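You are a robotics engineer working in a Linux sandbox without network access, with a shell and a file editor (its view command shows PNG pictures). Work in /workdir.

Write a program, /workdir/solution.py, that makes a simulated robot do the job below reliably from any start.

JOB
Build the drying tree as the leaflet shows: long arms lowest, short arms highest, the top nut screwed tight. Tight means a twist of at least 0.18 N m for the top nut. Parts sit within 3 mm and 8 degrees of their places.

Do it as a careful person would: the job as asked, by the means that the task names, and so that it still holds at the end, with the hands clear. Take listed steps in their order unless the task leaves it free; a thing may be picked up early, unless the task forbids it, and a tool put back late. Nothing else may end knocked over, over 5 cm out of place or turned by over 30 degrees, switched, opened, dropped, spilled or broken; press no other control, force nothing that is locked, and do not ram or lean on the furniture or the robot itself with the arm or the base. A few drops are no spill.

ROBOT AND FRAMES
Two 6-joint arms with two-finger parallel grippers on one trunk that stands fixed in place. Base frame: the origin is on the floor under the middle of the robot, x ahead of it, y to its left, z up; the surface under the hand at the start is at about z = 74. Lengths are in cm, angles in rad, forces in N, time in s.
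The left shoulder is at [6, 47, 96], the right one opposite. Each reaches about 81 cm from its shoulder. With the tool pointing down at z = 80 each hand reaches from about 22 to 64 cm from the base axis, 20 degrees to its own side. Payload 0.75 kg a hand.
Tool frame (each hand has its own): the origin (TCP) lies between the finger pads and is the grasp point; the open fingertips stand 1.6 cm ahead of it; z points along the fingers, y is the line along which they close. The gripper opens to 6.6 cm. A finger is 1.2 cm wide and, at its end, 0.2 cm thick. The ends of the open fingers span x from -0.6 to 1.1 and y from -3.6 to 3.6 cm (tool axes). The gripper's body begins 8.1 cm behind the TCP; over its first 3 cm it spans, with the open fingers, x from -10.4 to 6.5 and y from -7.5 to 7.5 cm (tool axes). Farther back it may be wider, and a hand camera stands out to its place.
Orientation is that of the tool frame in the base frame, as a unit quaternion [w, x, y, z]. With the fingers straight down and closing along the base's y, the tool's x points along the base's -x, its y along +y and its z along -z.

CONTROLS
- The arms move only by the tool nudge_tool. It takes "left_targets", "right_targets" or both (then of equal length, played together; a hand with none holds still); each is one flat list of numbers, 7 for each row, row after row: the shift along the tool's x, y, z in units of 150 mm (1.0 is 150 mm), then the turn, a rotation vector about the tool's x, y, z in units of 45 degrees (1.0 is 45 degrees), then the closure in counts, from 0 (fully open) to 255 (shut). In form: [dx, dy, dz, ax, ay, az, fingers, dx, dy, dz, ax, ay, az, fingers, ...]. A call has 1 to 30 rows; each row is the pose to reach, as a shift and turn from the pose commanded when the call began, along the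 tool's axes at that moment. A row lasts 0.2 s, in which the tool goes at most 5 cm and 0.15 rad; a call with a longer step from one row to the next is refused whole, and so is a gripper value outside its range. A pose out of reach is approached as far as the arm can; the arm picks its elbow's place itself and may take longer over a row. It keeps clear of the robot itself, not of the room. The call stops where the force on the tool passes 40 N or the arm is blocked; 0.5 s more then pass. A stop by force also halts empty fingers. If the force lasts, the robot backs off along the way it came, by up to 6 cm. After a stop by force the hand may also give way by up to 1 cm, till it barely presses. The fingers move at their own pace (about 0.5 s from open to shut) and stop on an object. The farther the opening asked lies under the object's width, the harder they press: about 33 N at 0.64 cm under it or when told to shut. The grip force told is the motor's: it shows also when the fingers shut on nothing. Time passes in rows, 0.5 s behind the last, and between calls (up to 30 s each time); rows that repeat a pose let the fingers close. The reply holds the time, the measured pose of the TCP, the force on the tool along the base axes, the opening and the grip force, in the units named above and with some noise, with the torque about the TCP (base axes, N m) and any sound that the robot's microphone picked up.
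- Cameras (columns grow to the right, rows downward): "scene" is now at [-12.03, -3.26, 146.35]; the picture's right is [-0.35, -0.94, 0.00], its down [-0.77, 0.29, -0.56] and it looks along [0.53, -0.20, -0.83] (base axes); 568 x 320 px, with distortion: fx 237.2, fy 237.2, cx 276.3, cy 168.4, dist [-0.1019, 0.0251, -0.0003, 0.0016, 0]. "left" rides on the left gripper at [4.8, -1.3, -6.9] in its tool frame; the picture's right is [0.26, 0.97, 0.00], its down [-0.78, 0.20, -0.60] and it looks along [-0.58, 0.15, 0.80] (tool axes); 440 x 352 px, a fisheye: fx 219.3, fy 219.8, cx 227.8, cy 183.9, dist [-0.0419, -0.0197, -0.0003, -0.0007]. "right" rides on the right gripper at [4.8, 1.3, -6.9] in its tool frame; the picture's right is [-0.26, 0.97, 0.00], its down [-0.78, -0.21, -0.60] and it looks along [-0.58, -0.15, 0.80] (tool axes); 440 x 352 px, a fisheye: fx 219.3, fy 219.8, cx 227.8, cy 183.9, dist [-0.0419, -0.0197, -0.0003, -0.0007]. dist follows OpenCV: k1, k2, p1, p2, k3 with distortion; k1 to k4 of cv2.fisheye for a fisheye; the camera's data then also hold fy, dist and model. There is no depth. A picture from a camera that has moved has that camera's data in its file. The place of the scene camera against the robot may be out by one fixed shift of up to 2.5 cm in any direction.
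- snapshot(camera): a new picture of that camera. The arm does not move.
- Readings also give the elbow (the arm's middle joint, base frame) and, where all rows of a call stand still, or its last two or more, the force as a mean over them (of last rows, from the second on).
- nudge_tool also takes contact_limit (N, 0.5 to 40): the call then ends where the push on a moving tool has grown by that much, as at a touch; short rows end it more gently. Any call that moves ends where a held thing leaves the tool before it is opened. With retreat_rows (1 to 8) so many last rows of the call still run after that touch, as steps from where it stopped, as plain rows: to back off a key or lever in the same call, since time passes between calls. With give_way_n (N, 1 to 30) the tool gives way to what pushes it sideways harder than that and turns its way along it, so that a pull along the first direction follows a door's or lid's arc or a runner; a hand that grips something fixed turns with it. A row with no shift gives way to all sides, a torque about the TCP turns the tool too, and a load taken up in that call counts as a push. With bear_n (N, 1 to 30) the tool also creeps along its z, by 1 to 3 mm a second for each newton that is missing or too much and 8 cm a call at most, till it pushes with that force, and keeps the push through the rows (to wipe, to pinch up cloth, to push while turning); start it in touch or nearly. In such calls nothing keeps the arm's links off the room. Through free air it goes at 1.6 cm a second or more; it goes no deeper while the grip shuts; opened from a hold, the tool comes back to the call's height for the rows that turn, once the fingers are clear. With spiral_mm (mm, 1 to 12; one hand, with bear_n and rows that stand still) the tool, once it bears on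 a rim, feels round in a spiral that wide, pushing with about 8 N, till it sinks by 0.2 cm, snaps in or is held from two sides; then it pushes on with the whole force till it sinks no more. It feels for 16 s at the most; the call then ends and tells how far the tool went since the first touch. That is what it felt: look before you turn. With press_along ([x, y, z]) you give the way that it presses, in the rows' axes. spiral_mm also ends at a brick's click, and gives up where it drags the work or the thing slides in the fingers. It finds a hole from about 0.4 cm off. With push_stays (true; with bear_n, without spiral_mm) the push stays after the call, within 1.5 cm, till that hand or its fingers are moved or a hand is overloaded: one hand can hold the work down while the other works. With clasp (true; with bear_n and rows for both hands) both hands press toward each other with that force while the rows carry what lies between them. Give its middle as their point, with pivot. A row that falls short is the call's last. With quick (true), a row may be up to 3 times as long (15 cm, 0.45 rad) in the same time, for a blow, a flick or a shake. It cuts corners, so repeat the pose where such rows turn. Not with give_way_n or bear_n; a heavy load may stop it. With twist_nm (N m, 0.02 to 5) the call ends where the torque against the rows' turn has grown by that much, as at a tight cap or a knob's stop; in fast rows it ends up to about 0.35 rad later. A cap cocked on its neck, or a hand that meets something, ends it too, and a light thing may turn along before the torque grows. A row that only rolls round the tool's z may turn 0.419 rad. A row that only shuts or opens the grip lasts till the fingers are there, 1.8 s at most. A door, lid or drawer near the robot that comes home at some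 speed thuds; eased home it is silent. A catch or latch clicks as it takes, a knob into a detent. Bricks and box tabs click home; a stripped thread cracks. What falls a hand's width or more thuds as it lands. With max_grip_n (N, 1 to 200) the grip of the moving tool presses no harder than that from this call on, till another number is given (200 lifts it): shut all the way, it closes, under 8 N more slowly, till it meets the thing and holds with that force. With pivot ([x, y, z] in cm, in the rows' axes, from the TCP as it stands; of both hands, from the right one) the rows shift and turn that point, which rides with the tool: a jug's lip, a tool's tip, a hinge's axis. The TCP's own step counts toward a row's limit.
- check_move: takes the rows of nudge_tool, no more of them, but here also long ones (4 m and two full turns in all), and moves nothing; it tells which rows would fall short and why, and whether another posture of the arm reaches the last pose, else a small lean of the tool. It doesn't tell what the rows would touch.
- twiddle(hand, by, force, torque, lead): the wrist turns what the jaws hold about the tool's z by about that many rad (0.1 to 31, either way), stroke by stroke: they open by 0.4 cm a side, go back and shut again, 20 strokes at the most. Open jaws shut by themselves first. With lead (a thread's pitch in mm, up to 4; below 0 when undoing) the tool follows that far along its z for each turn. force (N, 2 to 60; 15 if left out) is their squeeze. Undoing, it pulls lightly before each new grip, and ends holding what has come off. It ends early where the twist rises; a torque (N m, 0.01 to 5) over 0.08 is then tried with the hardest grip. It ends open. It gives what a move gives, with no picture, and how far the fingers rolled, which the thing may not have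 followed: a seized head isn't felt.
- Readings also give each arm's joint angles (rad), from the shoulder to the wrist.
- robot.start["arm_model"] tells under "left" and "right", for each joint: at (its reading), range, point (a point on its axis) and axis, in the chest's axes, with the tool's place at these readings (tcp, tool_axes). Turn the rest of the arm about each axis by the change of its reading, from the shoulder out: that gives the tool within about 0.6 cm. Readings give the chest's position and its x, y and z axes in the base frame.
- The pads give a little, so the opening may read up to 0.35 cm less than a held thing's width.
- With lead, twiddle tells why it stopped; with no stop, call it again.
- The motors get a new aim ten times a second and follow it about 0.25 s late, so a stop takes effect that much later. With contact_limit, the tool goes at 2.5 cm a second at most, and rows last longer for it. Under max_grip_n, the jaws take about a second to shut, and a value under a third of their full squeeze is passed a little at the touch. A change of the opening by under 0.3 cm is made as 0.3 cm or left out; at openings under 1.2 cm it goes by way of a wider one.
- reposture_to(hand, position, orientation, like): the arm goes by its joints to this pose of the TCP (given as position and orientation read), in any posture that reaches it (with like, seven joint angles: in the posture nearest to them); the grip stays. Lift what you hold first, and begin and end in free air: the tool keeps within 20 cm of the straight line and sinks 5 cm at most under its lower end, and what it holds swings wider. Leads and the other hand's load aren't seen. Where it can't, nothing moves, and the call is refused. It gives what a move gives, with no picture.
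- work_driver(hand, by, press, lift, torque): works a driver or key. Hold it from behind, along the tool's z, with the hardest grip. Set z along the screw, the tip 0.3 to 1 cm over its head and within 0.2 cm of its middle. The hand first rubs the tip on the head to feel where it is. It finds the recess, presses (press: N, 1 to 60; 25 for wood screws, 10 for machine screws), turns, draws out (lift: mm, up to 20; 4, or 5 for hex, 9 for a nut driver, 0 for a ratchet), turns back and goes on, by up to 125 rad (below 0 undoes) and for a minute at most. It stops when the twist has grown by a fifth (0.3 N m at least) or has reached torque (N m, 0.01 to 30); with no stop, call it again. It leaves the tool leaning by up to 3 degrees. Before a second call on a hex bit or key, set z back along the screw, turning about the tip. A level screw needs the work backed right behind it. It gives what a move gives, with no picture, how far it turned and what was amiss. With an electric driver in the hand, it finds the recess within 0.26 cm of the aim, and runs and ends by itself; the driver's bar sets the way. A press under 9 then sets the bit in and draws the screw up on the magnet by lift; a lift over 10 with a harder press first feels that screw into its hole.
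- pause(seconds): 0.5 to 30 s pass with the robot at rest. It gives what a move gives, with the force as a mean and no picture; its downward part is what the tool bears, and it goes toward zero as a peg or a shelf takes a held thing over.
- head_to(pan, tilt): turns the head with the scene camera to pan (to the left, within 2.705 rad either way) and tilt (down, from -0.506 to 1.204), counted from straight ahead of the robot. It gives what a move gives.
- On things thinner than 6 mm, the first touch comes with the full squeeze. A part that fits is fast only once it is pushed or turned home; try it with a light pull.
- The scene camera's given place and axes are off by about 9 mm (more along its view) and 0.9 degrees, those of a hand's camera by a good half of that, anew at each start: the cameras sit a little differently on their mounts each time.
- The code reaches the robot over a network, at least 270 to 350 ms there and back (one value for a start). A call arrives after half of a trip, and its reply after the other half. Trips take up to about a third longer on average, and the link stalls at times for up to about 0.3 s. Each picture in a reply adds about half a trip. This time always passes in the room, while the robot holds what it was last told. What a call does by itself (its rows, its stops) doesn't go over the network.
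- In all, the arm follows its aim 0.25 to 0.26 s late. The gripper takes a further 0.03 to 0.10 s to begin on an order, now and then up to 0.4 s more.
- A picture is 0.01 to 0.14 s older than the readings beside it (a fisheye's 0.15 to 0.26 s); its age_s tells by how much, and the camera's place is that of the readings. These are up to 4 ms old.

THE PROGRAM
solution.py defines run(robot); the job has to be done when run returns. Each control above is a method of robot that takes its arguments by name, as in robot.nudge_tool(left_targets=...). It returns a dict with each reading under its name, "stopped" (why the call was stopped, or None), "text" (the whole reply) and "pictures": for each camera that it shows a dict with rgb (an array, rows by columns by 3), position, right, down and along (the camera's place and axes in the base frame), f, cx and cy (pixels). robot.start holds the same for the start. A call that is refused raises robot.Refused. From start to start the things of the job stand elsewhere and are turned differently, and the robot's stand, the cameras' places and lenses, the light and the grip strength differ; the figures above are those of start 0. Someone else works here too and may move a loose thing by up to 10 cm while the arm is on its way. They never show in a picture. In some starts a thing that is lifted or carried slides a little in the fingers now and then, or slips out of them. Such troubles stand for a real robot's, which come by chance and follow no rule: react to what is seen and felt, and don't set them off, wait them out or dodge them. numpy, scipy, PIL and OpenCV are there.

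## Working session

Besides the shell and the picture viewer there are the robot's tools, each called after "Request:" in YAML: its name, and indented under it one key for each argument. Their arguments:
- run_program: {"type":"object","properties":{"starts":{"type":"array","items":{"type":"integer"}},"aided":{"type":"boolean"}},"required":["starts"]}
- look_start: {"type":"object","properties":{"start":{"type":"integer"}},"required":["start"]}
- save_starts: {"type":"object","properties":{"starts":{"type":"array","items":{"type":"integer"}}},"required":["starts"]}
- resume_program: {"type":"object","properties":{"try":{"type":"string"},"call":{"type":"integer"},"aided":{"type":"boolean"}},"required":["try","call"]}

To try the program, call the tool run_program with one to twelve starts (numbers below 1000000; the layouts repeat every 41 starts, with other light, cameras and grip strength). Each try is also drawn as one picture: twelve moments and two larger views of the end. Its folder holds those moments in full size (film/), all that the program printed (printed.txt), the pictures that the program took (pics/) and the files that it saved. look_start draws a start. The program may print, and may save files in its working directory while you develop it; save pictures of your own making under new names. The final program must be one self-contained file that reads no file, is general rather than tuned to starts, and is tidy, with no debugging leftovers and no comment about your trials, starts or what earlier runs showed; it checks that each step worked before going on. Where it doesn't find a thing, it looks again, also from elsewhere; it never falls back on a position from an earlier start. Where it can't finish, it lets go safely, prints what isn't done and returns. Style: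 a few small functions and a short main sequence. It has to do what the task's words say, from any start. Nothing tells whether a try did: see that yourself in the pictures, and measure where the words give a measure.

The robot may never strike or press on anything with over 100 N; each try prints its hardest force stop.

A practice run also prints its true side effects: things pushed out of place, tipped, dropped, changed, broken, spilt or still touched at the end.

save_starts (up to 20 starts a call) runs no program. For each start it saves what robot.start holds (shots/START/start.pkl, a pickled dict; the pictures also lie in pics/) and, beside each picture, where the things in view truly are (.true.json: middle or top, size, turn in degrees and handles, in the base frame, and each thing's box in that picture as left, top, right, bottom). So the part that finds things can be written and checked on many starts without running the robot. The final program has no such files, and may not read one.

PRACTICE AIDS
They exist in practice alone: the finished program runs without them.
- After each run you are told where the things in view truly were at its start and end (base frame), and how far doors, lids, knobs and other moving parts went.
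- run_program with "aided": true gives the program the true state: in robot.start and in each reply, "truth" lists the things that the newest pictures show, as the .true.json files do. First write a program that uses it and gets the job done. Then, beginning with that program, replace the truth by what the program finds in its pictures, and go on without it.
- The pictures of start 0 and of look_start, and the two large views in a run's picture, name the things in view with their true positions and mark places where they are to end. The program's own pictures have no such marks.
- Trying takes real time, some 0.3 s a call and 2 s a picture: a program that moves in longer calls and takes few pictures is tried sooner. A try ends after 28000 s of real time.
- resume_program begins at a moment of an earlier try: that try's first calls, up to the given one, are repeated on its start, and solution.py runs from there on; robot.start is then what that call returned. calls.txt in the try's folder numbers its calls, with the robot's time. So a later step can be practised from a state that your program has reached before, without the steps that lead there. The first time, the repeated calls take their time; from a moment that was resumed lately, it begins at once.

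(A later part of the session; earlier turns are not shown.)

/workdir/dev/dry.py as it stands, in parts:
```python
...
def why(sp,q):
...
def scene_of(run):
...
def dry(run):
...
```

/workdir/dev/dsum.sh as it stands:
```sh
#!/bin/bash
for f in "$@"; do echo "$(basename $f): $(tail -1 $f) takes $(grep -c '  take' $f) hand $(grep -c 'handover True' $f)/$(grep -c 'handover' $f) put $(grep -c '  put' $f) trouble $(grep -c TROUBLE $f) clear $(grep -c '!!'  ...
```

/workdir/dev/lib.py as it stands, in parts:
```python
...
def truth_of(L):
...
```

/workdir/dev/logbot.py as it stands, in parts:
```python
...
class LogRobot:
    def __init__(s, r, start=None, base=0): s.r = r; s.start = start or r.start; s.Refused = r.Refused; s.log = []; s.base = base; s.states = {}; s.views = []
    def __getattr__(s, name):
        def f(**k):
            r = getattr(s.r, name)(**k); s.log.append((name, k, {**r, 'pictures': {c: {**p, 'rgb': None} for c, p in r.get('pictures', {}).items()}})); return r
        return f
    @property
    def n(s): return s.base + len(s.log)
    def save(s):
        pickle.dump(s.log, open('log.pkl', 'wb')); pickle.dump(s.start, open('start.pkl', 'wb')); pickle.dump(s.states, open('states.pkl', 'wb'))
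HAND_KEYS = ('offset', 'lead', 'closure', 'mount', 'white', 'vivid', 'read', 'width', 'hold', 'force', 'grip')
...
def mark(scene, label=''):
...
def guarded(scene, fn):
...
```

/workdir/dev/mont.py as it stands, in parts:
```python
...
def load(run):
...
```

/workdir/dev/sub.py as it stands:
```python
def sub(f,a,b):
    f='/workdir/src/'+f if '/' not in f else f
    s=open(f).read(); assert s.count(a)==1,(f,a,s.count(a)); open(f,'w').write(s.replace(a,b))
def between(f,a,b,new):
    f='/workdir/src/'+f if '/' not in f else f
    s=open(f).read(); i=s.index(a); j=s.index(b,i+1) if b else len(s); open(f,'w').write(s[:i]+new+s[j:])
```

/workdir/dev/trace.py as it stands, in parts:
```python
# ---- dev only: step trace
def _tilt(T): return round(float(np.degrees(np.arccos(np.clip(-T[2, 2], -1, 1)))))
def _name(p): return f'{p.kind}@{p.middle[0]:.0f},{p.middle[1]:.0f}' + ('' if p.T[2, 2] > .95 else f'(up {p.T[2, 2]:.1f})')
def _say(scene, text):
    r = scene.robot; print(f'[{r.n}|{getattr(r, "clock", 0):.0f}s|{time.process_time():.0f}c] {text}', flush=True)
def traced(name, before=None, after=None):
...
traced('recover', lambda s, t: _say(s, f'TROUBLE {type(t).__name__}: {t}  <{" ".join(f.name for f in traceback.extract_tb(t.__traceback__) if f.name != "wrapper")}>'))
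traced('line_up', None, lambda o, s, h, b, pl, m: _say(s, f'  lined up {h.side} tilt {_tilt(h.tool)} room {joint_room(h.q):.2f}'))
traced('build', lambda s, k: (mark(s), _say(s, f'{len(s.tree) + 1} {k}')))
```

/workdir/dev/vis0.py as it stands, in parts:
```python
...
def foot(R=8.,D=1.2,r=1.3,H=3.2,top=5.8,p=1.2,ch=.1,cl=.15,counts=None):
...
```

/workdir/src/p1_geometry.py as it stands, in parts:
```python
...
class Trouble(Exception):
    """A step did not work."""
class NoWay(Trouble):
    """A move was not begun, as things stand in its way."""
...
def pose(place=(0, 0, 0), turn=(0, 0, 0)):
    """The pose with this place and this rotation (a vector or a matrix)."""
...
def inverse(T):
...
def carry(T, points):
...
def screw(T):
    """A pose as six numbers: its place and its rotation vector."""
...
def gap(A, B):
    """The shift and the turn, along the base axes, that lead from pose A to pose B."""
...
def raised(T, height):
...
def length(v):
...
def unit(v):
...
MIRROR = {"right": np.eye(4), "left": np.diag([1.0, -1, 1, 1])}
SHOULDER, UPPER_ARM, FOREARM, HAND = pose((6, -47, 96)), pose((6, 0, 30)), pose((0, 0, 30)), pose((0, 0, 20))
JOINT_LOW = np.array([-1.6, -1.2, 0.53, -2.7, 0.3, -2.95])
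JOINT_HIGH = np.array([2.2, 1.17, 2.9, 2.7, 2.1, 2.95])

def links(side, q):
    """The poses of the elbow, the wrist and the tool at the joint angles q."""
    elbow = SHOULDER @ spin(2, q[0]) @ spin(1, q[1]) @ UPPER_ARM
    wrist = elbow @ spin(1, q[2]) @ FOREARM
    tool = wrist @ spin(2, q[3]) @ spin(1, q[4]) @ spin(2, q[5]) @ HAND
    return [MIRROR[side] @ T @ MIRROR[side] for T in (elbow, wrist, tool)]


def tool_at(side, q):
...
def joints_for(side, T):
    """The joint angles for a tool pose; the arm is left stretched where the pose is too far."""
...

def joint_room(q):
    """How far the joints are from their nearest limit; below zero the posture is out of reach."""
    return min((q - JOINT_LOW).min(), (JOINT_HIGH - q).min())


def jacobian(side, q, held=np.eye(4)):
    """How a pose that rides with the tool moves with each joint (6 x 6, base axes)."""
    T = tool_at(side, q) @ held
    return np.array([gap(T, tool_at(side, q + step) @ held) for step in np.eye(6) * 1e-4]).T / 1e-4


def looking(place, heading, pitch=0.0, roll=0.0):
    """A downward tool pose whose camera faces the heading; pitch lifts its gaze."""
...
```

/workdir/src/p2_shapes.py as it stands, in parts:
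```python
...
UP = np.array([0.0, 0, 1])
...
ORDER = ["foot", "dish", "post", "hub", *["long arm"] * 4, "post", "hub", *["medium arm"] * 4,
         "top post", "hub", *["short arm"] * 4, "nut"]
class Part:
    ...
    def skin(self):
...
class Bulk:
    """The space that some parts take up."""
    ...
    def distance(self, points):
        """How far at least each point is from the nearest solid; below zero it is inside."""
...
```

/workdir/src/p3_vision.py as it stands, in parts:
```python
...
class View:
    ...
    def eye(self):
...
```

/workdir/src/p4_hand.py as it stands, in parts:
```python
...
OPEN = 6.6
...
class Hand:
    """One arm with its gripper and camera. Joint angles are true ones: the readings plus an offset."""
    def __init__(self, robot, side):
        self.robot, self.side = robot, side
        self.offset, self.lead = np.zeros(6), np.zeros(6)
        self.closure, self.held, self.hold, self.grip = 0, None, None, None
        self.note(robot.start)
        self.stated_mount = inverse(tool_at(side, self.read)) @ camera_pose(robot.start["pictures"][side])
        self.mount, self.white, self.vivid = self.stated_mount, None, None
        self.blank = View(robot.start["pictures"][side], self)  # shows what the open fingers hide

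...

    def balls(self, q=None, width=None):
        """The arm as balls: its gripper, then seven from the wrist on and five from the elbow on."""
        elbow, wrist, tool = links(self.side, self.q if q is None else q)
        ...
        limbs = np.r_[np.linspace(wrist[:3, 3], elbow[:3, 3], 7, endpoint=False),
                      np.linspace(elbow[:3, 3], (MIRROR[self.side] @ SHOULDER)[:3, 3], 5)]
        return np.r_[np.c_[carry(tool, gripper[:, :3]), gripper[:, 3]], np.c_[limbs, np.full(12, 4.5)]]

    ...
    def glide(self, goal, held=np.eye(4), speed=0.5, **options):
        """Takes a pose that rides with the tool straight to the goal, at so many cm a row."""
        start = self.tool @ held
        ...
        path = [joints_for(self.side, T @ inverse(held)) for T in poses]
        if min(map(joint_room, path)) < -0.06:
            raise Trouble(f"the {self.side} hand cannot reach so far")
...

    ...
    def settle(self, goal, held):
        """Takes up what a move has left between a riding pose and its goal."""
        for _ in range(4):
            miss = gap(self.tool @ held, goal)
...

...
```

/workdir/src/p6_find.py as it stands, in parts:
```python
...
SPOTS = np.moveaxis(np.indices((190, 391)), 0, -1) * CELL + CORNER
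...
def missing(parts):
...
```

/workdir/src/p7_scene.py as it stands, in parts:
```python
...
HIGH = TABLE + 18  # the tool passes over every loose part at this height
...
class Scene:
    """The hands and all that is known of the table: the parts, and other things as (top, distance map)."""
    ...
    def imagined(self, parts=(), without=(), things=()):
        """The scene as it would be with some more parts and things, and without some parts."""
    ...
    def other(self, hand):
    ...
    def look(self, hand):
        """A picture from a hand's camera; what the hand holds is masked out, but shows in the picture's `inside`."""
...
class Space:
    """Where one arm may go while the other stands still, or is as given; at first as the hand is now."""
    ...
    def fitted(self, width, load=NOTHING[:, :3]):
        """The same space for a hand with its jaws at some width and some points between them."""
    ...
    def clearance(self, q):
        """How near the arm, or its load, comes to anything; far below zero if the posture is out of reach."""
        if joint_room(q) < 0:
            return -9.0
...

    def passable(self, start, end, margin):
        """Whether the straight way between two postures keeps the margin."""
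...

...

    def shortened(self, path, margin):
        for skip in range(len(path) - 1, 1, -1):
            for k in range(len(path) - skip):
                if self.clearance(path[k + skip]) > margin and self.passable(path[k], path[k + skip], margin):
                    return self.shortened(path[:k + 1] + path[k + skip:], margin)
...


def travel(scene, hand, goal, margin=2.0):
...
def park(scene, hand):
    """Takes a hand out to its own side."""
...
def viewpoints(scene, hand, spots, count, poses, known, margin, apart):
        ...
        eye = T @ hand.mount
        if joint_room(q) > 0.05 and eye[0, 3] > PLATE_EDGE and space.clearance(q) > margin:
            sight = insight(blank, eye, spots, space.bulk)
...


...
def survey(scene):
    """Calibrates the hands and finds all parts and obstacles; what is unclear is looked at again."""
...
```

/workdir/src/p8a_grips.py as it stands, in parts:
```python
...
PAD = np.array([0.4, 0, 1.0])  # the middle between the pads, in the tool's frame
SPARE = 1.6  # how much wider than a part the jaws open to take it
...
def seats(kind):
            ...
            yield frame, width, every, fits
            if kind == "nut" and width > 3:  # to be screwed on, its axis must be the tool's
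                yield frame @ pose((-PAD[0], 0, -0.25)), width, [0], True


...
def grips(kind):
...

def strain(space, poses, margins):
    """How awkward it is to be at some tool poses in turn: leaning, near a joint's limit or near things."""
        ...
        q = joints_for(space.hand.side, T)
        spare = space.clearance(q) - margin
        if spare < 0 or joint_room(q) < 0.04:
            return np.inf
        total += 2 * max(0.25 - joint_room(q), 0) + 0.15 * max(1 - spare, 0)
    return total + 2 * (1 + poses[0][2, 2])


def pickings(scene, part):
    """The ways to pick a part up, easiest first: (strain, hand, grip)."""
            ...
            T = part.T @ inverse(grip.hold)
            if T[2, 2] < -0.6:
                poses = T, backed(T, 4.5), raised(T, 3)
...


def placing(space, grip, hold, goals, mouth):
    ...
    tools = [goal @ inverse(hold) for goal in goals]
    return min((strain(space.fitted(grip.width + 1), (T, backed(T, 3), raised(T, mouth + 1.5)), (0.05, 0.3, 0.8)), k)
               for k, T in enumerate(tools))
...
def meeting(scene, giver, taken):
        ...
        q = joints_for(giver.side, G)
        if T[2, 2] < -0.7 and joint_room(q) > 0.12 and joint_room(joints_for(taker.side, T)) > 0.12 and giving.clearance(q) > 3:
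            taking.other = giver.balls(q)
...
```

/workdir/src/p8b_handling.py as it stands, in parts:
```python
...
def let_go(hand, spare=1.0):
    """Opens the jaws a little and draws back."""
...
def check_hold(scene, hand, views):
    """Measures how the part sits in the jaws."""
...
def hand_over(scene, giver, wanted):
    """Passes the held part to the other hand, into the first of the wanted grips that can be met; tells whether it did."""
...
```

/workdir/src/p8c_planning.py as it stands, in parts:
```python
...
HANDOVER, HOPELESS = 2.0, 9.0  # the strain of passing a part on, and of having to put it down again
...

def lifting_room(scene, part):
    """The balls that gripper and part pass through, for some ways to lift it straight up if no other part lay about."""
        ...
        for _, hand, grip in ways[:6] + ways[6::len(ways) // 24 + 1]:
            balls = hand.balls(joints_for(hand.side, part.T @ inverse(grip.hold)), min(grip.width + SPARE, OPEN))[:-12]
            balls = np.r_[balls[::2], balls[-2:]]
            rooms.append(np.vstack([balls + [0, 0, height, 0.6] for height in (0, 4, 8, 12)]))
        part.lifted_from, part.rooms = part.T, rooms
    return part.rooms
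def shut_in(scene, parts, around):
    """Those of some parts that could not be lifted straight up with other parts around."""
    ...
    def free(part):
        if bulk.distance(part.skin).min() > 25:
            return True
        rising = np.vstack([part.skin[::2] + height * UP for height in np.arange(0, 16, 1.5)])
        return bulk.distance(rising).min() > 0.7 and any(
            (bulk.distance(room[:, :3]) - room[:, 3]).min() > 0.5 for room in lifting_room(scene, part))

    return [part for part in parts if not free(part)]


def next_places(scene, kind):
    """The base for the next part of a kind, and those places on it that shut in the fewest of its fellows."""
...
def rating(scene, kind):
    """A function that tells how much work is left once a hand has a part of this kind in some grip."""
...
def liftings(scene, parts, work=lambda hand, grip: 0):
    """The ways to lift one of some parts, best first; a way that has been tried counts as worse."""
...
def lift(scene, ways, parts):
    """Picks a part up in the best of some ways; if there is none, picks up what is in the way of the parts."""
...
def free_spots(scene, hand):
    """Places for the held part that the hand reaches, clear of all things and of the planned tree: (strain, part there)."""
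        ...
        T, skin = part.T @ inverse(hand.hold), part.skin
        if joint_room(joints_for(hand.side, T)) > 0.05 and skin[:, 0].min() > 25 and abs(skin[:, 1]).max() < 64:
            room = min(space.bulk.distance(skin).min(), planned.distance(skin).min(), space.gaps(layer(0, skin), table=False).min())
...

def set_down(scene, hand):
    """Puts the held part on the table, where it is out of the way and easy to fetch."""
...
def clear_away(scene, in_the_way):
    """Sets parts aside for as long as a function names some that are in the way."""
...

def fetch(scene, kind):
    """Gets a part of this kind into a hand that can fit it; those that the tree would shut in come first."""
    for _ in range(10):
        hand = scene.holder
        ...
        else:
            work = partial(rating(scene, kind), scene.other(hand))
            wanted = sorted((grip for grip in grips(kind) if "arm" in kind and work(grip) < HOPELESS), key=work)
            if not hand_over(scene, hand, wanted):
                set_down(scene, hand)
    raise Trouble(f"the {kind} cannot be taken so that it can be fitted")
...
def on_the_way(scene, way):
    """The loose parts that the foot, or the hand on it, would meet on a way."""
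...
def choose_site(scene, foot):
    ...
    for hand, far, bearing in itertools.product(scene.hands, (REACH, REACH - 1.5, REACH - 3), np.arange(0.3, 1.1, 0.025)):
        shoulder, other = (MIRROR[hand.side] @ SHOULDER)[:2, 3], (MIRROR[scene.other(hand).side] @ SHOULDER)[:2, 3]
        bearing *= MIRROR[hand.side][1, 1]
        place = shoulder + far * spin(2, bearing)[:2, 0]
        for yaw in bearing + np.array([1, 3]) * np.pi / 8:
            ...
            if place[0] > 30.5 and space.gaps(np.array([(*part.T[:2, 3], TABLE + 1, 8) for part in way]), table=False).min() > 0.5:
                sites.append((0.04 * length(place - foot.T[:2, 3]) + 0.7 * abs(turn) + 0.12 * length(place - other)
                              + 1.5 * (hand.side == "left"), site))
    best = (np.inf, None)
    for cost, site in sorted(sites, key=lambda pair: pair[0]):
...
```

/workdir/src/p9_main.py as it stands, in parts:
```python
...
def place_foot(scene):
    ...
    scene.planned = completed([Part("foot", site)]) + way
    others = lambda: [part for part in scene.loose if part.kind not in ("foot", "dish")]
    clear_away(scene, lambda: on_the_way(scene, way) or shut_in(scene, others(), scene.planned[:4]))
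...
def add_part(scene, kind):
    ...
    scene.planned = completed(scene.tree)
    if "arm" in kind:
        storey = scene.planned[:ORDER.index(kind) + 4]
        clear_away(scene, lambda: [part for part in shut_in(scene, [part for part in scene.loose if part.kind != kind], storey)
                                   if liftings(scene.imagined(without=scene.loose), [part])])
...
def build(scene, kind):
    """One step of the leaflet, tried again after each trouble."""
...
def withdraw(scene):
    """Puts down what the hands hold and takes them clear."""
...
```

```bash
cd /workdir/dev; python3 - <<'E'
from sub import *
between('p1_geometry.py','JOINT_LOW = ','def links(','''JOINT_LOW = np.array([-1.6, -1.2, 0.4, -2.8, 0.3, -3.0])
JOINT_HIGH = np.array([2.2, 1.21, 2.95, 2.8, 2.15, 3.0])


''')
between('p1_geometry.py','def joint_room(','def jacobian(','')
sub('p4_hand.py','''    def balls(self, q=None''','''    def room(self, q):
        """How far the joints are from their nearest limit in a posture; below zero it is out of reach."""
        return min((q - self.offset - JOINT_LOW).min(), (JOINT_HIGH - q + self.offset).min())

    def balls(self, q=None''')
sub('p4_hand.py','min(map(joint_room, path)) < -0.06','min(map(self.room, path)) < -0.04')
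sub('p7_scene.py','if joint_room(q) < 0:','if self.hand.room(q) < -0.03:')
sub('p7_scene.py','if joint_room(q) > 0.05 and','if hand.room(q) > 0.08 and')
between('p7_scene.py','    def passable(','    def shortened(','''    def advance(self, start, end, margin):
        """How far the straight way from one posture to another keeps the margin, as a share of it."""
        far, safe, done = abs(end - start) @ [70, 70, 50, 28, 38, 20] + 1e-9, 0.0, 0.0
        while safe < far:
            spare = self.clearance(start + (end - start) * done / far) - margin
            if spare < 0:
                break
            safe, done = done, min(done + max(1.5 * spare, 0.8), far)
        return safe / far

    def route(self, goal, margin):
        """Postures that lead to the goal, a long way high up; the margin is given up only where there is no other way."""
        long = length(gap(self.hand.tool, tool_at(self.hand.side, goal))[:2]) > 13
        first, last = (self.way_out(q, margin, long) for q in (self.hand.q, goal))
        for share in (1, 0.7, 0.4):
            its_margin = min(share * margin, *(self.clearance(end[-1]) - 0.05 for end in (first, last)))
            if middle := self.search(first[-1], last[-1], its_margin):
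                return first[1:] + self.shortened(middle, its_margin) + last[-2::-1]
        raise NoWay(f"no free way for the {self.hand.side} hand")

    def way_out(self, q, margin, climb):
        """From a posture that is low or near something, a straight move to one that is not."""
        tight, T = self.clearance(q), tool_at(self.hand.side, q)
        ways = (UP, unit(UP - T[:3, 2]), -T[:3, 2], *np.eye(3)[:2], *-np.eye(3)[:2])
        steps = [way * (HIGH - T[2, 3]) / way[2] for way in ways if climb and way[2] > 0.5 and T[2, 3] < HIGH - 2]
        for step in steps + [far * way for far in (2, 4, 7) for way in ways if tight < margin + 0.6 * climb]:
            end = joints_for(self.hand.side, pose(step) @ T)
            if self.clearance(end) > margin * (1 + 0.3 * climb) and self.advance(q, end, min(tight, 1) - 0.15) == 1:
                return [q, end]
        return [q]

    def search(self, start, goal, margin):
        """A free way between two postures: straight, or by two trees of random steps that grow towards each other."""
        def grow(tree, aim):
            path = min(tree, key=lambda path: length(path[-1] - aim))
            share = self.advance(path[-1], aim, margin)
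            if share == 1 or share * length(aim - path[-1]) > 0.08:
                tree.append(path + [aim if share == 1 else path[-1] + 0.8 * share * (aim - path[-1])])
                return tree[-1][-1]

        chance, side, trees, new = self.scene.chance, self.hand.side, [[[start]], [[goal]]], goal
        for turn in range(500):
            tree = trees[turn % 2]
            if new is not None and grow(tree, new) is new:
                return trees[0][-1] + trees[1][-1][-2::-1]
            place = chance.uniform((20, -65, 90), (55, 10, 125)) * MIRROR[side].diagonal()[:3]
            aims = (joints_for(side, looking(place, chance.uniform(-3, 3), *chance.normal(0, 0.6, 2))),
                    tree[chance.integers(len(tree))][-1] + chance.normal(0, (0.3, 0.3, 0.3, 0.6, 0.5, 0.8)))
            new = grow(tree, aims[chance.integers(2)])

''')
sub('p7_scene.py','if self.clearance(path[k + skip]) > margin and self.passable(path[k], path[k + skip], margin):','if self.advance(path[k], path[k + skip], margin) == 1:')
sub('p8a_grips.py','''def strain(space, poses, margins):''','''def strain(space, poses, margins, room=0.0):''')
sub('p8a_grips.py','''        spare = space.clearance(q) - margin
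        if spare < 0 or joint_room(q) < 0.04:
            return np.inf
        total += 2 * max(0.25 - joint_room(q), 0) + ''','''        if space.hand.room(q) < room or (spare := space.clearance(q) - margin) < 0:
            return np.inf
        total += 2 * max(0.25 - space.hand.room(q), 0) + ''')
sub('p8a_grips.py','(0.05, 0.3, 0.8)), k)','(0.05, 0.3, 0.8), 0.08), k)')
sub('p8a_grips.py','if T[2, 2] < -0.6:','if T[2, 2] < -0.5:')
sub('p8a_grips.py','joint_room(q) > 0.12 and joint_room(joints_for(taker.side, T)) > 0.12','giver.room(q) > 0.12 and taker.room(joints_for(taker.side, T)) > 0.12')
sub('p8a_grips.py','''            if kind == "nut" and width > 3:''','''            if kind == "hub":  # by its near end, for a longer reach
                yield frame @ pose((-0.9, 0, 0.1)), width, [-0.8, -0.95], False
            if kind == "nut" and width > 3:''')
sub('p8c_planning.py','if joint_room(joints_for(hand.side, T)) > 0.05','if hand.room(joints_for(hand.side, T)) > 0.08')
between('p8c_planning.py','            balls = hand.balls(joints_for(hand.side, part.T','        part.lifted_from, part','''            postures = [joints_for(hand.side, raised(part.T, height) @ inverse(grip.hold)) for height in (0, 4, 8, 12)]
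            balls = [hand.balls(q, min(grip.width + SPARE, OPEN)) for q in postures]
            rooms.append(np.vstack([np.r_[some[:-14:2], some[-14:-3]] for some in balls]) + [0, 0, 0, 0.6])
''')
sub('p8c_planning.py','''        if bulk.distance(part.skin).min() > 25:
            return True
''','')
sub('p8c_planning.py','''        return bulk.distance(rising).min() > 0.7 and any(
            (bulk.distance(room[:, :3]) - room[:, 3]).min() > 0.5 for room in lifting_room(scene, part))
''','''        return bulk.distance(rising).min() > 0.7 and any(
            (bulk.distance(room[:, :3]) - room[:, 3]).min() > 0.5 for room in lifting_room(scene, part))
''')
sub('p8c_planning.py','return [part for part in parts if not free(part)]','return [part for part in parts if lifting_room(scene, part) and not free(part)]')
between('p9_main.py','        clear_away(scene, lambda: [part for part in shut_in','    for _ in range(4):','''        clear_away(scene, lambda: shut_in(scene, [part for part in scene.loose if part.kind != kind], storey))
''')
sub('./trace.py','joint_room(h.q)','h.room(h.q)')
E
grep -n "joint_room\|passable" ../src/*.py
cat > ../tmp/q7.py <<'E'
exec(open('/workdir/dev/dry.py').read().split("if __name__")[0])
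sc=scene_of('031_start1')
for p in sc.loose:
    if p.kind=='hub': print(_name(p),[(round(t,2),h.side,_tilt(p.T@inverse(g.hold)),carry(inverse(g.hold),PAD).round(1).tolist(),round(h.room(joints_for(h.side,p.T@inverse(g.hold))),2)) for t,h,g in pickings(sc,p)][:6])
print([(_tilt(inverse(g.hold)),inverse(g.hold)[:3,2].round(2).tolist(),carry(inverse(g.hold),PAD).round(1).tolist()) for g in grips('hub') if not g.fits][-2:], [h.offset for h in sc.hands])
E
python3 ../tmp/q7.py
```

```text
hub@76,-33 []
hub@49,-34 [(np.float64(0.09), 'right', 0, [-0.0, -0.0, 1.2], np.float64(0.54)), (np.float64(0.09), 'right', 0, [0.0, 0.0, 1.2], np.float64(0.54)), (np.float64(0.09), 'right', 0, [0.0, 0.0, 1.2], np.float64(0.53)), (np.float64(0.09), 'right', 0, [0.0, 0.0, 1.2], np.float64(0.53)), (np.float64(0.09), 'right', 0, [0.0, -0.0, 1.2], np.float64(0.55)), (np.float64(0.13), 'right', 11, [0.0, 0.0, 1.2], np.float64(0.56))]
hub@62,4 [(np.float64(1.37), 'left', 46, [0.0, 0.9, 1.2], np.float64(0.06)), (np.float64(1.58), 'left', 54, [0.0, 0.9, 1.3], np.float64(0.08)), (np.float64(1.6), 'left', 45, [-0.0, -0.0, 1.2], np.float64(0.01)), (np.float64(1.64), 'left', 45, [0.0, 0.0, 1.2], np.float64(0.08)), (np.float64(1.8), 'left', 56, [0.0, 0.0, 1.2], np.float64(0.05)), (np.float64(1.83), 'left', 46, [0.6, 0.6, 1.2], np.float64(0.06))]
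[(46, [0.51, -0.51, -0.7], [-0.6, 0.6, 1.2]), (54, [0.58, -0.58, -0.58], [-0.6, 0.6, 1.3])] [array([-0.01,  0.01, -0.02, -0.03,  0.05, -0.04]), array([-0.01,  0.  , -0.01,  0.03, -0.  , -0.08])]
```

```bash
cd /workdir/dev; cat > ../tmp/q7.py <<'E'
exec(open('/workdir/dev/dry.py').read().split("if __name__")[0])
sc=scene_of('031_start1'); p=[p for p in sc.loose if p.kind=='hub'][0]; h=sc.hands[1]; print(p.T[:3,3],screw(p.T)[5])
sp=Space(sc,h,[p]).fitted(6.6)
for g in grips('hub'):
    T=p.T@inverse(g.hold); q=joints_for('right',T)
    if h.room(q)>-.05 and T[2,2]<-.5: print(_tilt(T),T[:3,2],round(h.room(q),3),why(sp,q), round(sp.clearance(joints_for('right',raised(T,3))),2))
tall=sc.things[1][1]<.01; S=SPOTS[tall&(SPOTS[...,0]<83)&(SPOTS[...,1]>-40)]; print(S[:,1].min(), S[S[:,1]<-24][:,0].min())
print([t for t in truth_of(load('031_start1')) if 'leaf' in t['name']])
E
python3 ../tmp/q7.py; ls ../runs/031_start1/film
```

```text
[ 75.68 -33.12  73.99] 0.48689333159791026
56 [ 0.73  0.39 -0.56] 0.021 q [ 0.11  1.12  1.03  1.43  0.32 -1.64] tool [ 75.14 -33.41  76.02] gap -1.13 ball 65/80 [ 63.41 -38.5   85.75   3.8 ] bulk -1.13 other 47.25 self 8.20 0.03
45 [ 0.62  0.33 -0.71] 0.056 q [ 0.12  1.16  0.84  0.59  0.47 -0.8 ] tool [ 75.31 -33.32  76.13] gap 0.41 ball 19/80 [ 77.41 -36.19  74.73   0.32] bulk 0.78 other 46.95 self 8.28 1.82
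46 [ 0.63  0.34 -0.7 ] 0.101 q [ 0.12  1.11  0.94  0.7   0.42 -0.91] tool [ 74.5  -33.75  76.22] gap -0.03 ball 65/80 [ 64.51 -37.92  88.08   3.8 ] bulk -0.03 other 46.88 self 8.29 1.16
54 [ 0.72  0.38 -0.58] 0.02 q [ 0.1   1.09  1.07  1.37  0.32 -1.59] tool [ 74.37 -33.82  76.14] gap -1.10 ball 65/80 [ 62.92 -38.76  86.26   3.8 ] bulk -1.10 other 47.18 self 8.22 0.55
45 [ 0.68 -0.21 -0.71] -0.008 q [ 0.32  1.22  0.72 -0.74  0.65 -2.05] tool [ 74.73 -32.83  75.56] gap -2.00 ball 48/80 [ 69.8  -24.83  81.65   2.  ] bulk 1.68 other 41.29 self 7.32 -2.0
56 [ 0.79 -0.24 -0.56] 0.018 q [ 0.35  1.2   0.9  -1.28  0.55 -1.52] tool [ 74.67 -32.81  75.36] gap -3.13 ball 46/80 [ 60.27 -29.63  73.17   2.3 ] bulk 1.23 other 40.52 self 7.77 -2.0
45 [ 0.62  0.33 -0.71] 0.068 q [0.12 1.14 0.88 0.64 0.44 2.29] tool [ 74.81 -33.59  75.56] gap -0.93 ball 63/80 [ 63.72 -38.34  86.17   3.8 ] bulk -0.93 other 46.97 self 7.85 -0.85
56 [ 0.73  0.39 -0.56] 0.021 q [0.1  1.13 1.05 1.51 0.32 1.42] tool [ 74.75 -33.62  75.36] gap -3.15 ball 46/80 [ 62.32 -41.55  73.15   2.3 ] bulk -1.89 other 47.34 self 8.26 -1.25
56 [ 0.79 -0.24 -0.56] 0.018 q [ 0.34  1.19  0.87 -1.24  0.55  1.58] tool [ 75.1  -32.94  76.02] gap -2.00 ball 54/80 [ 69.91 -24.86  81.78   2.  ] bulk 1.14 other 40.62 self 7.74 -2.0
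45 [ 0.68 -0.21 -0.71] -0.025 q [ 0.31  1.24  0.67 -0.7   0.68  1.05] tool [ 75.28 -33.    76.13] gap -2.00 ball 54/80 [ 71.29 -25.29  83.21   2.  ] bulk 2.14 other 41.54 self 7.75 -2.0
46 [ 0.69 -0.21 -0.7 ] 0.028 q [ 0.33  1.18  0.78 -0.79  0.63  1.14] tool [ 74.4  -32.73  76.22] gap -2.00 ball 54/80 [ 70.32 -24.99  83.21   2.  ] bulk 1.22 other 40.80 self 7.78 -2.0
54 [ 0.78 -0.24 -0.58] 0.052 q [ 0.35  1.16  0.92 -1.2   0.55  1.56] tool [ 74.27 -32.69  76.14] gap -2.00 ball 54/80 [ 69.25 -24.66  82.13   2.  ] bulk 0.49 other 40.18 self 7.75 -2.0
-26.0 69.2
[]
00_0s.png
01_13s.png
02_35s.png
03_50s.png
04_65s.png
05_82s.png
06_103s.png
07_118s.png
08_134s.png
09_152s.png
10_186s.png
11_206s.png
```

```bash
cd /workdir/dev; export OMP_NUM_THREADS=1 OPENBLAS_NUM_THREADS=1; unset STOP; echo 0 1 2 3 4 5 6 17 | tr ' ' '\n' | xargs -P2 -I{} sh -c 'timeout 280 python3 dry.py 031_start{} > ../tmp/d{} 2>&1'; ./dsum.sh ../tmp/d{0,1,2,3,4,5,6,17} | tee ../tmp/dsum
```

```text
Still running in the background as job /tmp/bash_jobs.1000/aa0e13abc9b6 (pid 7772).
```

```bash
cd /workdir/dev; python3 - <<'E'
from sub import *
sub('./logbot.py','''    @property
    def n(s)''','''    @property
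    def clock(s): return next((l[2]['clock'] for l in s.log[::-1] if 'clock' in l[2]), 0)
    @property
    def n(s)''')
sub('./trace.py',"""print(f'[{r.n}|{getattr(r, "clock", 0):.0f}s|{time.process_time():.0f}c] {text}', flush=True)""","""print(f'[{r.n}|{getattr(r, "clock", 0):.0f}s|{time.process_time():.0f}c] {text}', flush=True, file=OUT)""")
sub('./trace.py',"def _tilt(T)","OUT = sys.stdout\ndef _tilt(T)")
E
cat > job.py <<'E'


# ---- dev only: the whole job with a trace file
OUT = open('trace.txt', 'w')
COUNT = Counter()
def _d(A, B):
    g = screw(inverse(A) @ B); return f'{g[:3].round(2)} {np.degrees(g[3:]).round(1)}'
def _keep(**k): KEPT.update(k)
KEPT = {}
traced('find_near', lambda s, p, v, l: _keep(T=p.T), lambda o, s, p, v, l: _say(s, f'      near {p.kind} {_d(KEPT["T"], p.T)} share {p.share:.2f}'))
def _after_hold(o, s, h, v):
    g = gap(KEPT['hold'], h.hold); big = length(carry(inverse(KEPT['hold']), PAD) - carry(inverse(h.hold), PAD)) > .35 or length(g[3:]) > .08
    _say(s, f'      hold {"SLID " * bool(big)}{o} pad {(carry(inverse(h.hold), PAD) - carry(inverse(KEPT["hold"]), PAD)).round(2)} turn {np.degrees(g[3:]).round(1)} w {h.width}')
traced('check_hold', lambda s, h, v: _keep(hold=h.hold), _after_hold)
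traced('take', None, lambda o, s, h, p, g, l: _say(s, f'    taken pad off {(carry(inverse(h.hold), PAD) - carry(inverse(g.hold), PAD)).round(2)} turn {np.degrees(gap(g.hold, h.hold)[3:]).round(1)} w {h.width}'))
traced('line_up', lambda s, h, b, pl, m: _keep(base=b.T), lambda o, s, h, b, pl, m: _say(s, f'    base moved {_d(KEPT["base"], b.T)} tilt {np.degrees(b.T[:2, 2]).round(1)}'))
_dip = Hand.dip
def _counted_dip(h, goal, held, depth, *a, **k):
    COUNT['pecks'] += depth == 0.65; _dip(h, goal, held, depth, *a, **k)
    if depth > 0 and 'mouth' in KEPT: KEPT['dips'].append(screw(inverse(KEPT['mouth']) @ h.tool @ held)[:3].round(2).tolist())
Hand.dip = _counted_dip
traced('thread', lambda h, m, d: _keep(pecks=COUNT['pecks'], mouth=m, dips=[]), lambda o, h, m, d: _say(h.robot.scene, f'    thread {o} pecks {COUNT["pecks"] - KEPT["pecks"]} {KEPT["dips"]}'))
traced('slide', None, lambda o, h, g: _say(h.robot.scene, f'    slid {_d(g, h.tool @ h.hold)} F {h.force}'))
traced('height_left', None, lambda o, s, h, p, b, pl: _say(s, f'    height left {o:.2f} share {p.share:.2f}'))
traced('tighten', None, lambda o, h: _say(h.robot.scene, f'    tighten {o} twist {h.twist:.2f} w {h.width}'))
traced('recover', lambda s, t: (COUNT.update(['troubles']), mark(s)))
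traced('look_again', None, lambda o, s, *a: _say(s, f'  looked again, missing {dict(missing(s.parts))}'))
traced('build', None, lambda o, s, k: s.robot.save())
LAST, PATIENCE = 21, 6
_recover = recover
def recover(s, t):
    if COUNT['troubles'] >= PATIENCE: _say(s, f'GIVING UP at {t}'); raise RuntimeError(f'too many troubles, the last: {t}')
    _recover(s, t)
def job(scene):
    try:
        if not scene.parts: survey(scene); _say(scene, f'surveyed, missing {dict(missing(scene.parts))}')
        for kind in ORDER[len(scene.tree):LAST]: build(scene, kind)
    except Trouble as t: _say(scene, f'FAILED {t}'); print('FAILED', t)
    finally: print(len(scene.tree), 'parts', dict(COUNT))
    withdraw(scene)
def run(robot): guarded(Scene(LogRobot(robot)), job)
E
sleep 240; cat ../tmp/dsum
```

```text
d0: [765|2032s|56c] DONE takes 31 hand 9/9 put 0 trouble 0 clear 0 left 2 site [31.12 -7.87  1.39] from [46.34 -4.7   1.57]
d1: [754|1965s|51c] DONE takes 31 hand 8/9 put 1 trouble 0 clear 0 left 5 site [31.12 -7.87  1.39] from [41.15 -0.46  1.38]
d2: [452|847s|277c]   handover False (0 grips) takes 24 hand 0/23 put 22 trouble 4 clear 0 left 0 site [ 39.22 -14.46   0.38] from [ 42.84 -10.07   0.03]
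[117|237s|75c] TROUBLE Trouble: the dish cannot be taken so that it can be fitted  <build add_part fetch>
[208|391s|132c] TROUBLE Trouble: the dish cannot be taken so that it can be fitted  <build add_part fetch>
d3: [809|2059s|79c] DONE takes 34 hand 7/7 put 4 trouble 0 clear 0 left 2 site [33.99 -9.86 -0.25] from [51.69  0.06  0.09]
d4: [1149|2639s|277c]   handover False (0 grips) takes 52 hand 7/29 put 22 trouble 3 clear 0 left 10 site [31.12  7.87  0.18] from [49.99 12.09  0.13]
[868|2168s|130c] TROUBLE Trouble: the nut cannot be taken so that it can be fitted  <build add_part fetch>
[964|2326s|182c] TROUBLE Trouble: the nut cannot be taken so that it can be fitted  <build add_part fetch>
d5: [741|1969s|58c] DONE takes 30 hand 9/9 put 0 trouble 0 clear 0 left 4 site [31.12 -7.87  0.61] from [38.52 -7.26  1.26]
d6: [1182|2733s|269c]   handover False (0 grips) takes 54 hand 12/32 put 20 trouble 3 clear 0 left 7 site [31.12  7.87  0.96] from [33.24 -5.21  1.11]
[900|2256s|115c] TROUBLE Trouble: the nut cannot be taken so that it can be fitted  <build add_part fetch>
[997|2424s|170c] TROUBLE Trouble: the nut cannot be taken so that it can be fitted  <build add_part fetch>
d17: [1164|2717s|278c]   put nut@59,-43 takes 52 hand 8/27 put 22 trouble 3 clear 0 left 11 site [31.12  7.87  0.18] from [50.82  7.05 -0.03]
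[949|2337s|166c] TROUBLE Trouble: the nut cannot be taken so that it can be fitted  <build add_part fetch>
[1046|2510s|216c] TROUBLE Trouble: the nut cannot be taken so that it can be fitted  <build add_part fetch>
```

```bash
cd /workdir/dev; python3 - <<'E'
from sub import *
sub('p4_hand.py','''        self.robot, self.side = robot, side
''','''        self.robot, self.side, self.shoulder = robot, side, (MIRROR[side] @ SHOULDER)[:3, 3]
''')
sub('p4_hand.py','(MIRROR[self.side] @ SHOULDER)[:3, 3], 5)]','self.shoulder, 5)]')
between('p8c_planning.py','def lifting_room(','def next_places(','''def handy(hand, part, foot):
    """Whether a hand is near enough to the foot to fit a part; an arm it can always pass on."""
    return "arm" in part.kind or length((foot.T[:3, 3] - hand.shoulder)[:2]) < {"nut": 49, "dish": 69}.get(part.kind, 62)


def lifting_room(scene, part):
    """For some ways to lift a part straight up if no other lay about: the hand, and the balls that it passes through."""
    if getattr(part, "lifted_from", None) is not part.T:
        ways, part.lifted_from, part.rooms = pickings(scene.imagined(without=scene.loose), part), part.T, []
        for hand in scene.hands:
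            own = [grip for _, its_hand, grip in ways if its_hand is hand]
            for grip in own[:6] + own[6::len(own) // 18 + 1]:
                postures = [joints_for(hand.side, raised(part.T, height) @ inverse(grip.hold)) for height in (0, 4, 8, 12)]
                balls = [hand.balls(q, min(grip.width + SPARE, OPEN)) for q in postures]
                part.rooms.append((hand, np.vstack([np.r_[some[:-14:2], some[-14:-3]] for some in balls])))
    return part.rooms


def shut_in(scene, parts, tree):
    """Those of some parts that a tree would keep from being lifted straight up by a hand that can use them."""
    bulk = Bulk(tree)

    def free(part):
        rising = np.vstack([part.skin[::2] + height * UP for height in np.arange(0, 16, 1.5)])
        return bulk.distance(rising).min() > 0.7 and any(
            handy(hand, part, tree[0]) and (bulk.distance(room[:, :3]) - room[:, 3]).min() > 1.1 for hand, room in part.rooms)

    return [part for part in parts if lifting_room(scene, part) and not free(part)]


''')
between('p8c_planning.py','def set_down(','def fetch(','''def best_spot(scene, hand):
    """Where the held part is out of the way and easy to fetch when its turn comes, or else easy for the other hand to move on."""
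    kind, work = hand.held.kind, rating(scene, hand.held.kind)
    stage = scene.planned[:len(ORDER) - 1 - ORDER[::-1].index(kind)]
    now, then = scene.imagined(without=[hand.held]), scene.imagined(stage[len(scene.tree):], [hand.held])

    def fetching(part):
        later = not shut_in(then, [part], stage)
        return 5 * (not later) + min([way[0] for way in liftings(then if later else now, [part], work)], default=20)

    spots = sorted(itertools.islice(free_spots(scene, hand), 200), key=lambda spot: spot[0])
    across = sorted(spots, key=lambda spot: spot[0] + 0.2 * length(spot[1].middle - scene.other(hand).shoulder))
    outside = itertools.islice((spot for spot in spots[:60] if not shut_in(then, [spot[1]], stage)), 10)
    if not spots:
        raise NoWay(f"there is no room to put the {kind} down")
    return min([*outside, *across[:8]], key=lambda spot: spot[0] + fetching(spot[1]))[1].T


def set_down(scene, hand):
    """Puts the held part on the table."""
    part = hand.held
    park(scene, scene.other(hand))
    check_hold(scene, hand, [scene.look(hand)])
    goal = raised(best_spot(scene, hand), 0.05)
    travel(scene, hand, joints_for(hand.side, raised(goal, 3) @ inverse(hand.hold)))
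    check_hold(scene, hand, [scene.look(hand)])
    hand.glide(raised(goal, 0.6), hand.hold)
    hand.settle(goal, hand.hold)
    let_go(hand, SPARE)
    part.T = raised(goal, -0.05)


def clear_away(scene, in_the_way):
    """Sets parts aside for as long as a function names some that are in the way; none is moved more than thrice."""
    while parts := [part for part in in_the_way() if scene.tries[part] < 3]:
        ways = sorted(liftings(scene, parts), key=lambda way: not handy(way[1], way[2], scene.planned[0]))
        scene.tries.update([ways[0][2]] if ways else parts)
        with suppress(NoWay):
            lift(scene, ways, parts)
        if scene.holder:
            set_down(scene, scene.holder)


''')
sub('p8c_planning.py','''        shoulder, other = (MIRROR[hand.side] @ SHOULDER)[:2, 3], (MIRROR[scene.other(hand).side] @ SHOULDER)[:2, 3]
        bearing *= MIRROR[hand.side][1, 1]
        place = shoulder + far''','''        bearing *= MIRROR[hand.side][1, 1]
        place = hand.shoulder[:2] + far''')
sub('p8c_planning.py','''                sites.append((0.04 * length(place - foot.T[:2, 3]) + 0.7 * abs(turn) + 0.12 * length(place - other)
                              + 1.5 * (hand.side == "left"), site))
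''','''                sites.append((0.04 * length(place - foot.T[:2, 3]) + 0.7 * abs(turn)
                              + 0.12 * length(place - scene.other(hand).shoulder[:2]) + 2 * (hand.side == "left"), site))
''')
between('p9_main.py','    others = lambda','    for _ in range(10):','''    clear_away(scene, lambda: on_the_way(scene, way))
    if on_the_way(scene, way):
        raise Trouble("no room can be made for the foot")
''')
between('p9_main.py','    if "arm" in kind:','    for _ in range(4):','''    stage = scene.planned[:ORDER.index(kind) + 4 if "arm" in kind else len(scene.tree) + 1]
    clear_away(scene, lambda: shut_in(scene, [part for part in scene.loose if part.kind != kind], stage))
''')
sub('p8c_planning.py','''            work = partial(rating(scene, kind), scene.other(hand))
            wanted = sorted((grip for grip in grips(kind) if "arm" in kind and work(grip) < HOPELESS), key=work)
            if not hand_over(scene, hand, wanted):
''','''            work = partial(rating(scene, kind), scene.other(hand))
            if not ("arm" in kind and hand_over(scene, hand, sorted((grip for grip in grips(kind) if work(grip) < HOPELESS), key=work))):
''')
E
export OMP_NUM_THREADS=1 OPENBLAS_NUM_THREADS=1; echo 2 4 6 17 | tr ' ' '\n' | xargs -P2 -I{} sh -c 'timeout 250 python3 dry.py 031_start{} > ../tmp/d{} 2>&1'; ./dsum.sh ../tmp/d{2,4,6,17}
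```

```text
d2: [904|2328s|100c] DONE takes 38 hand 13/13 put 4 trouble 0 clear 0 left 0 site [ 39.22 -14.46   0.38] from [ 42.84 -10.07   0.03]
d4: [931|2375s|131c] DONE takes 39 hand 9/12 put 7 trouble 1 clear 0 left 11 site [31.12  7.87  0.18] from [49.99 12.09  0.13]
[844|2144s|123c] TROUBLE Trouble: the short arm cannot be taken so that it can be fitted  <build add_part fetch>
d6: [696|1859s|53c] DONE takes 28 hand 7/7 put 0 trouble 0 clear 0 left 4 site [31.12 -7.87  1.39] from [33.24 -5.21  1.11]
d17: [899|2255s|107c] DONE takes 38 hand 8/10 put 7 trouble 0 clear 0 left 12 site [31.12  7.87  0.18] from [50.82  7.05 -0.03]
```

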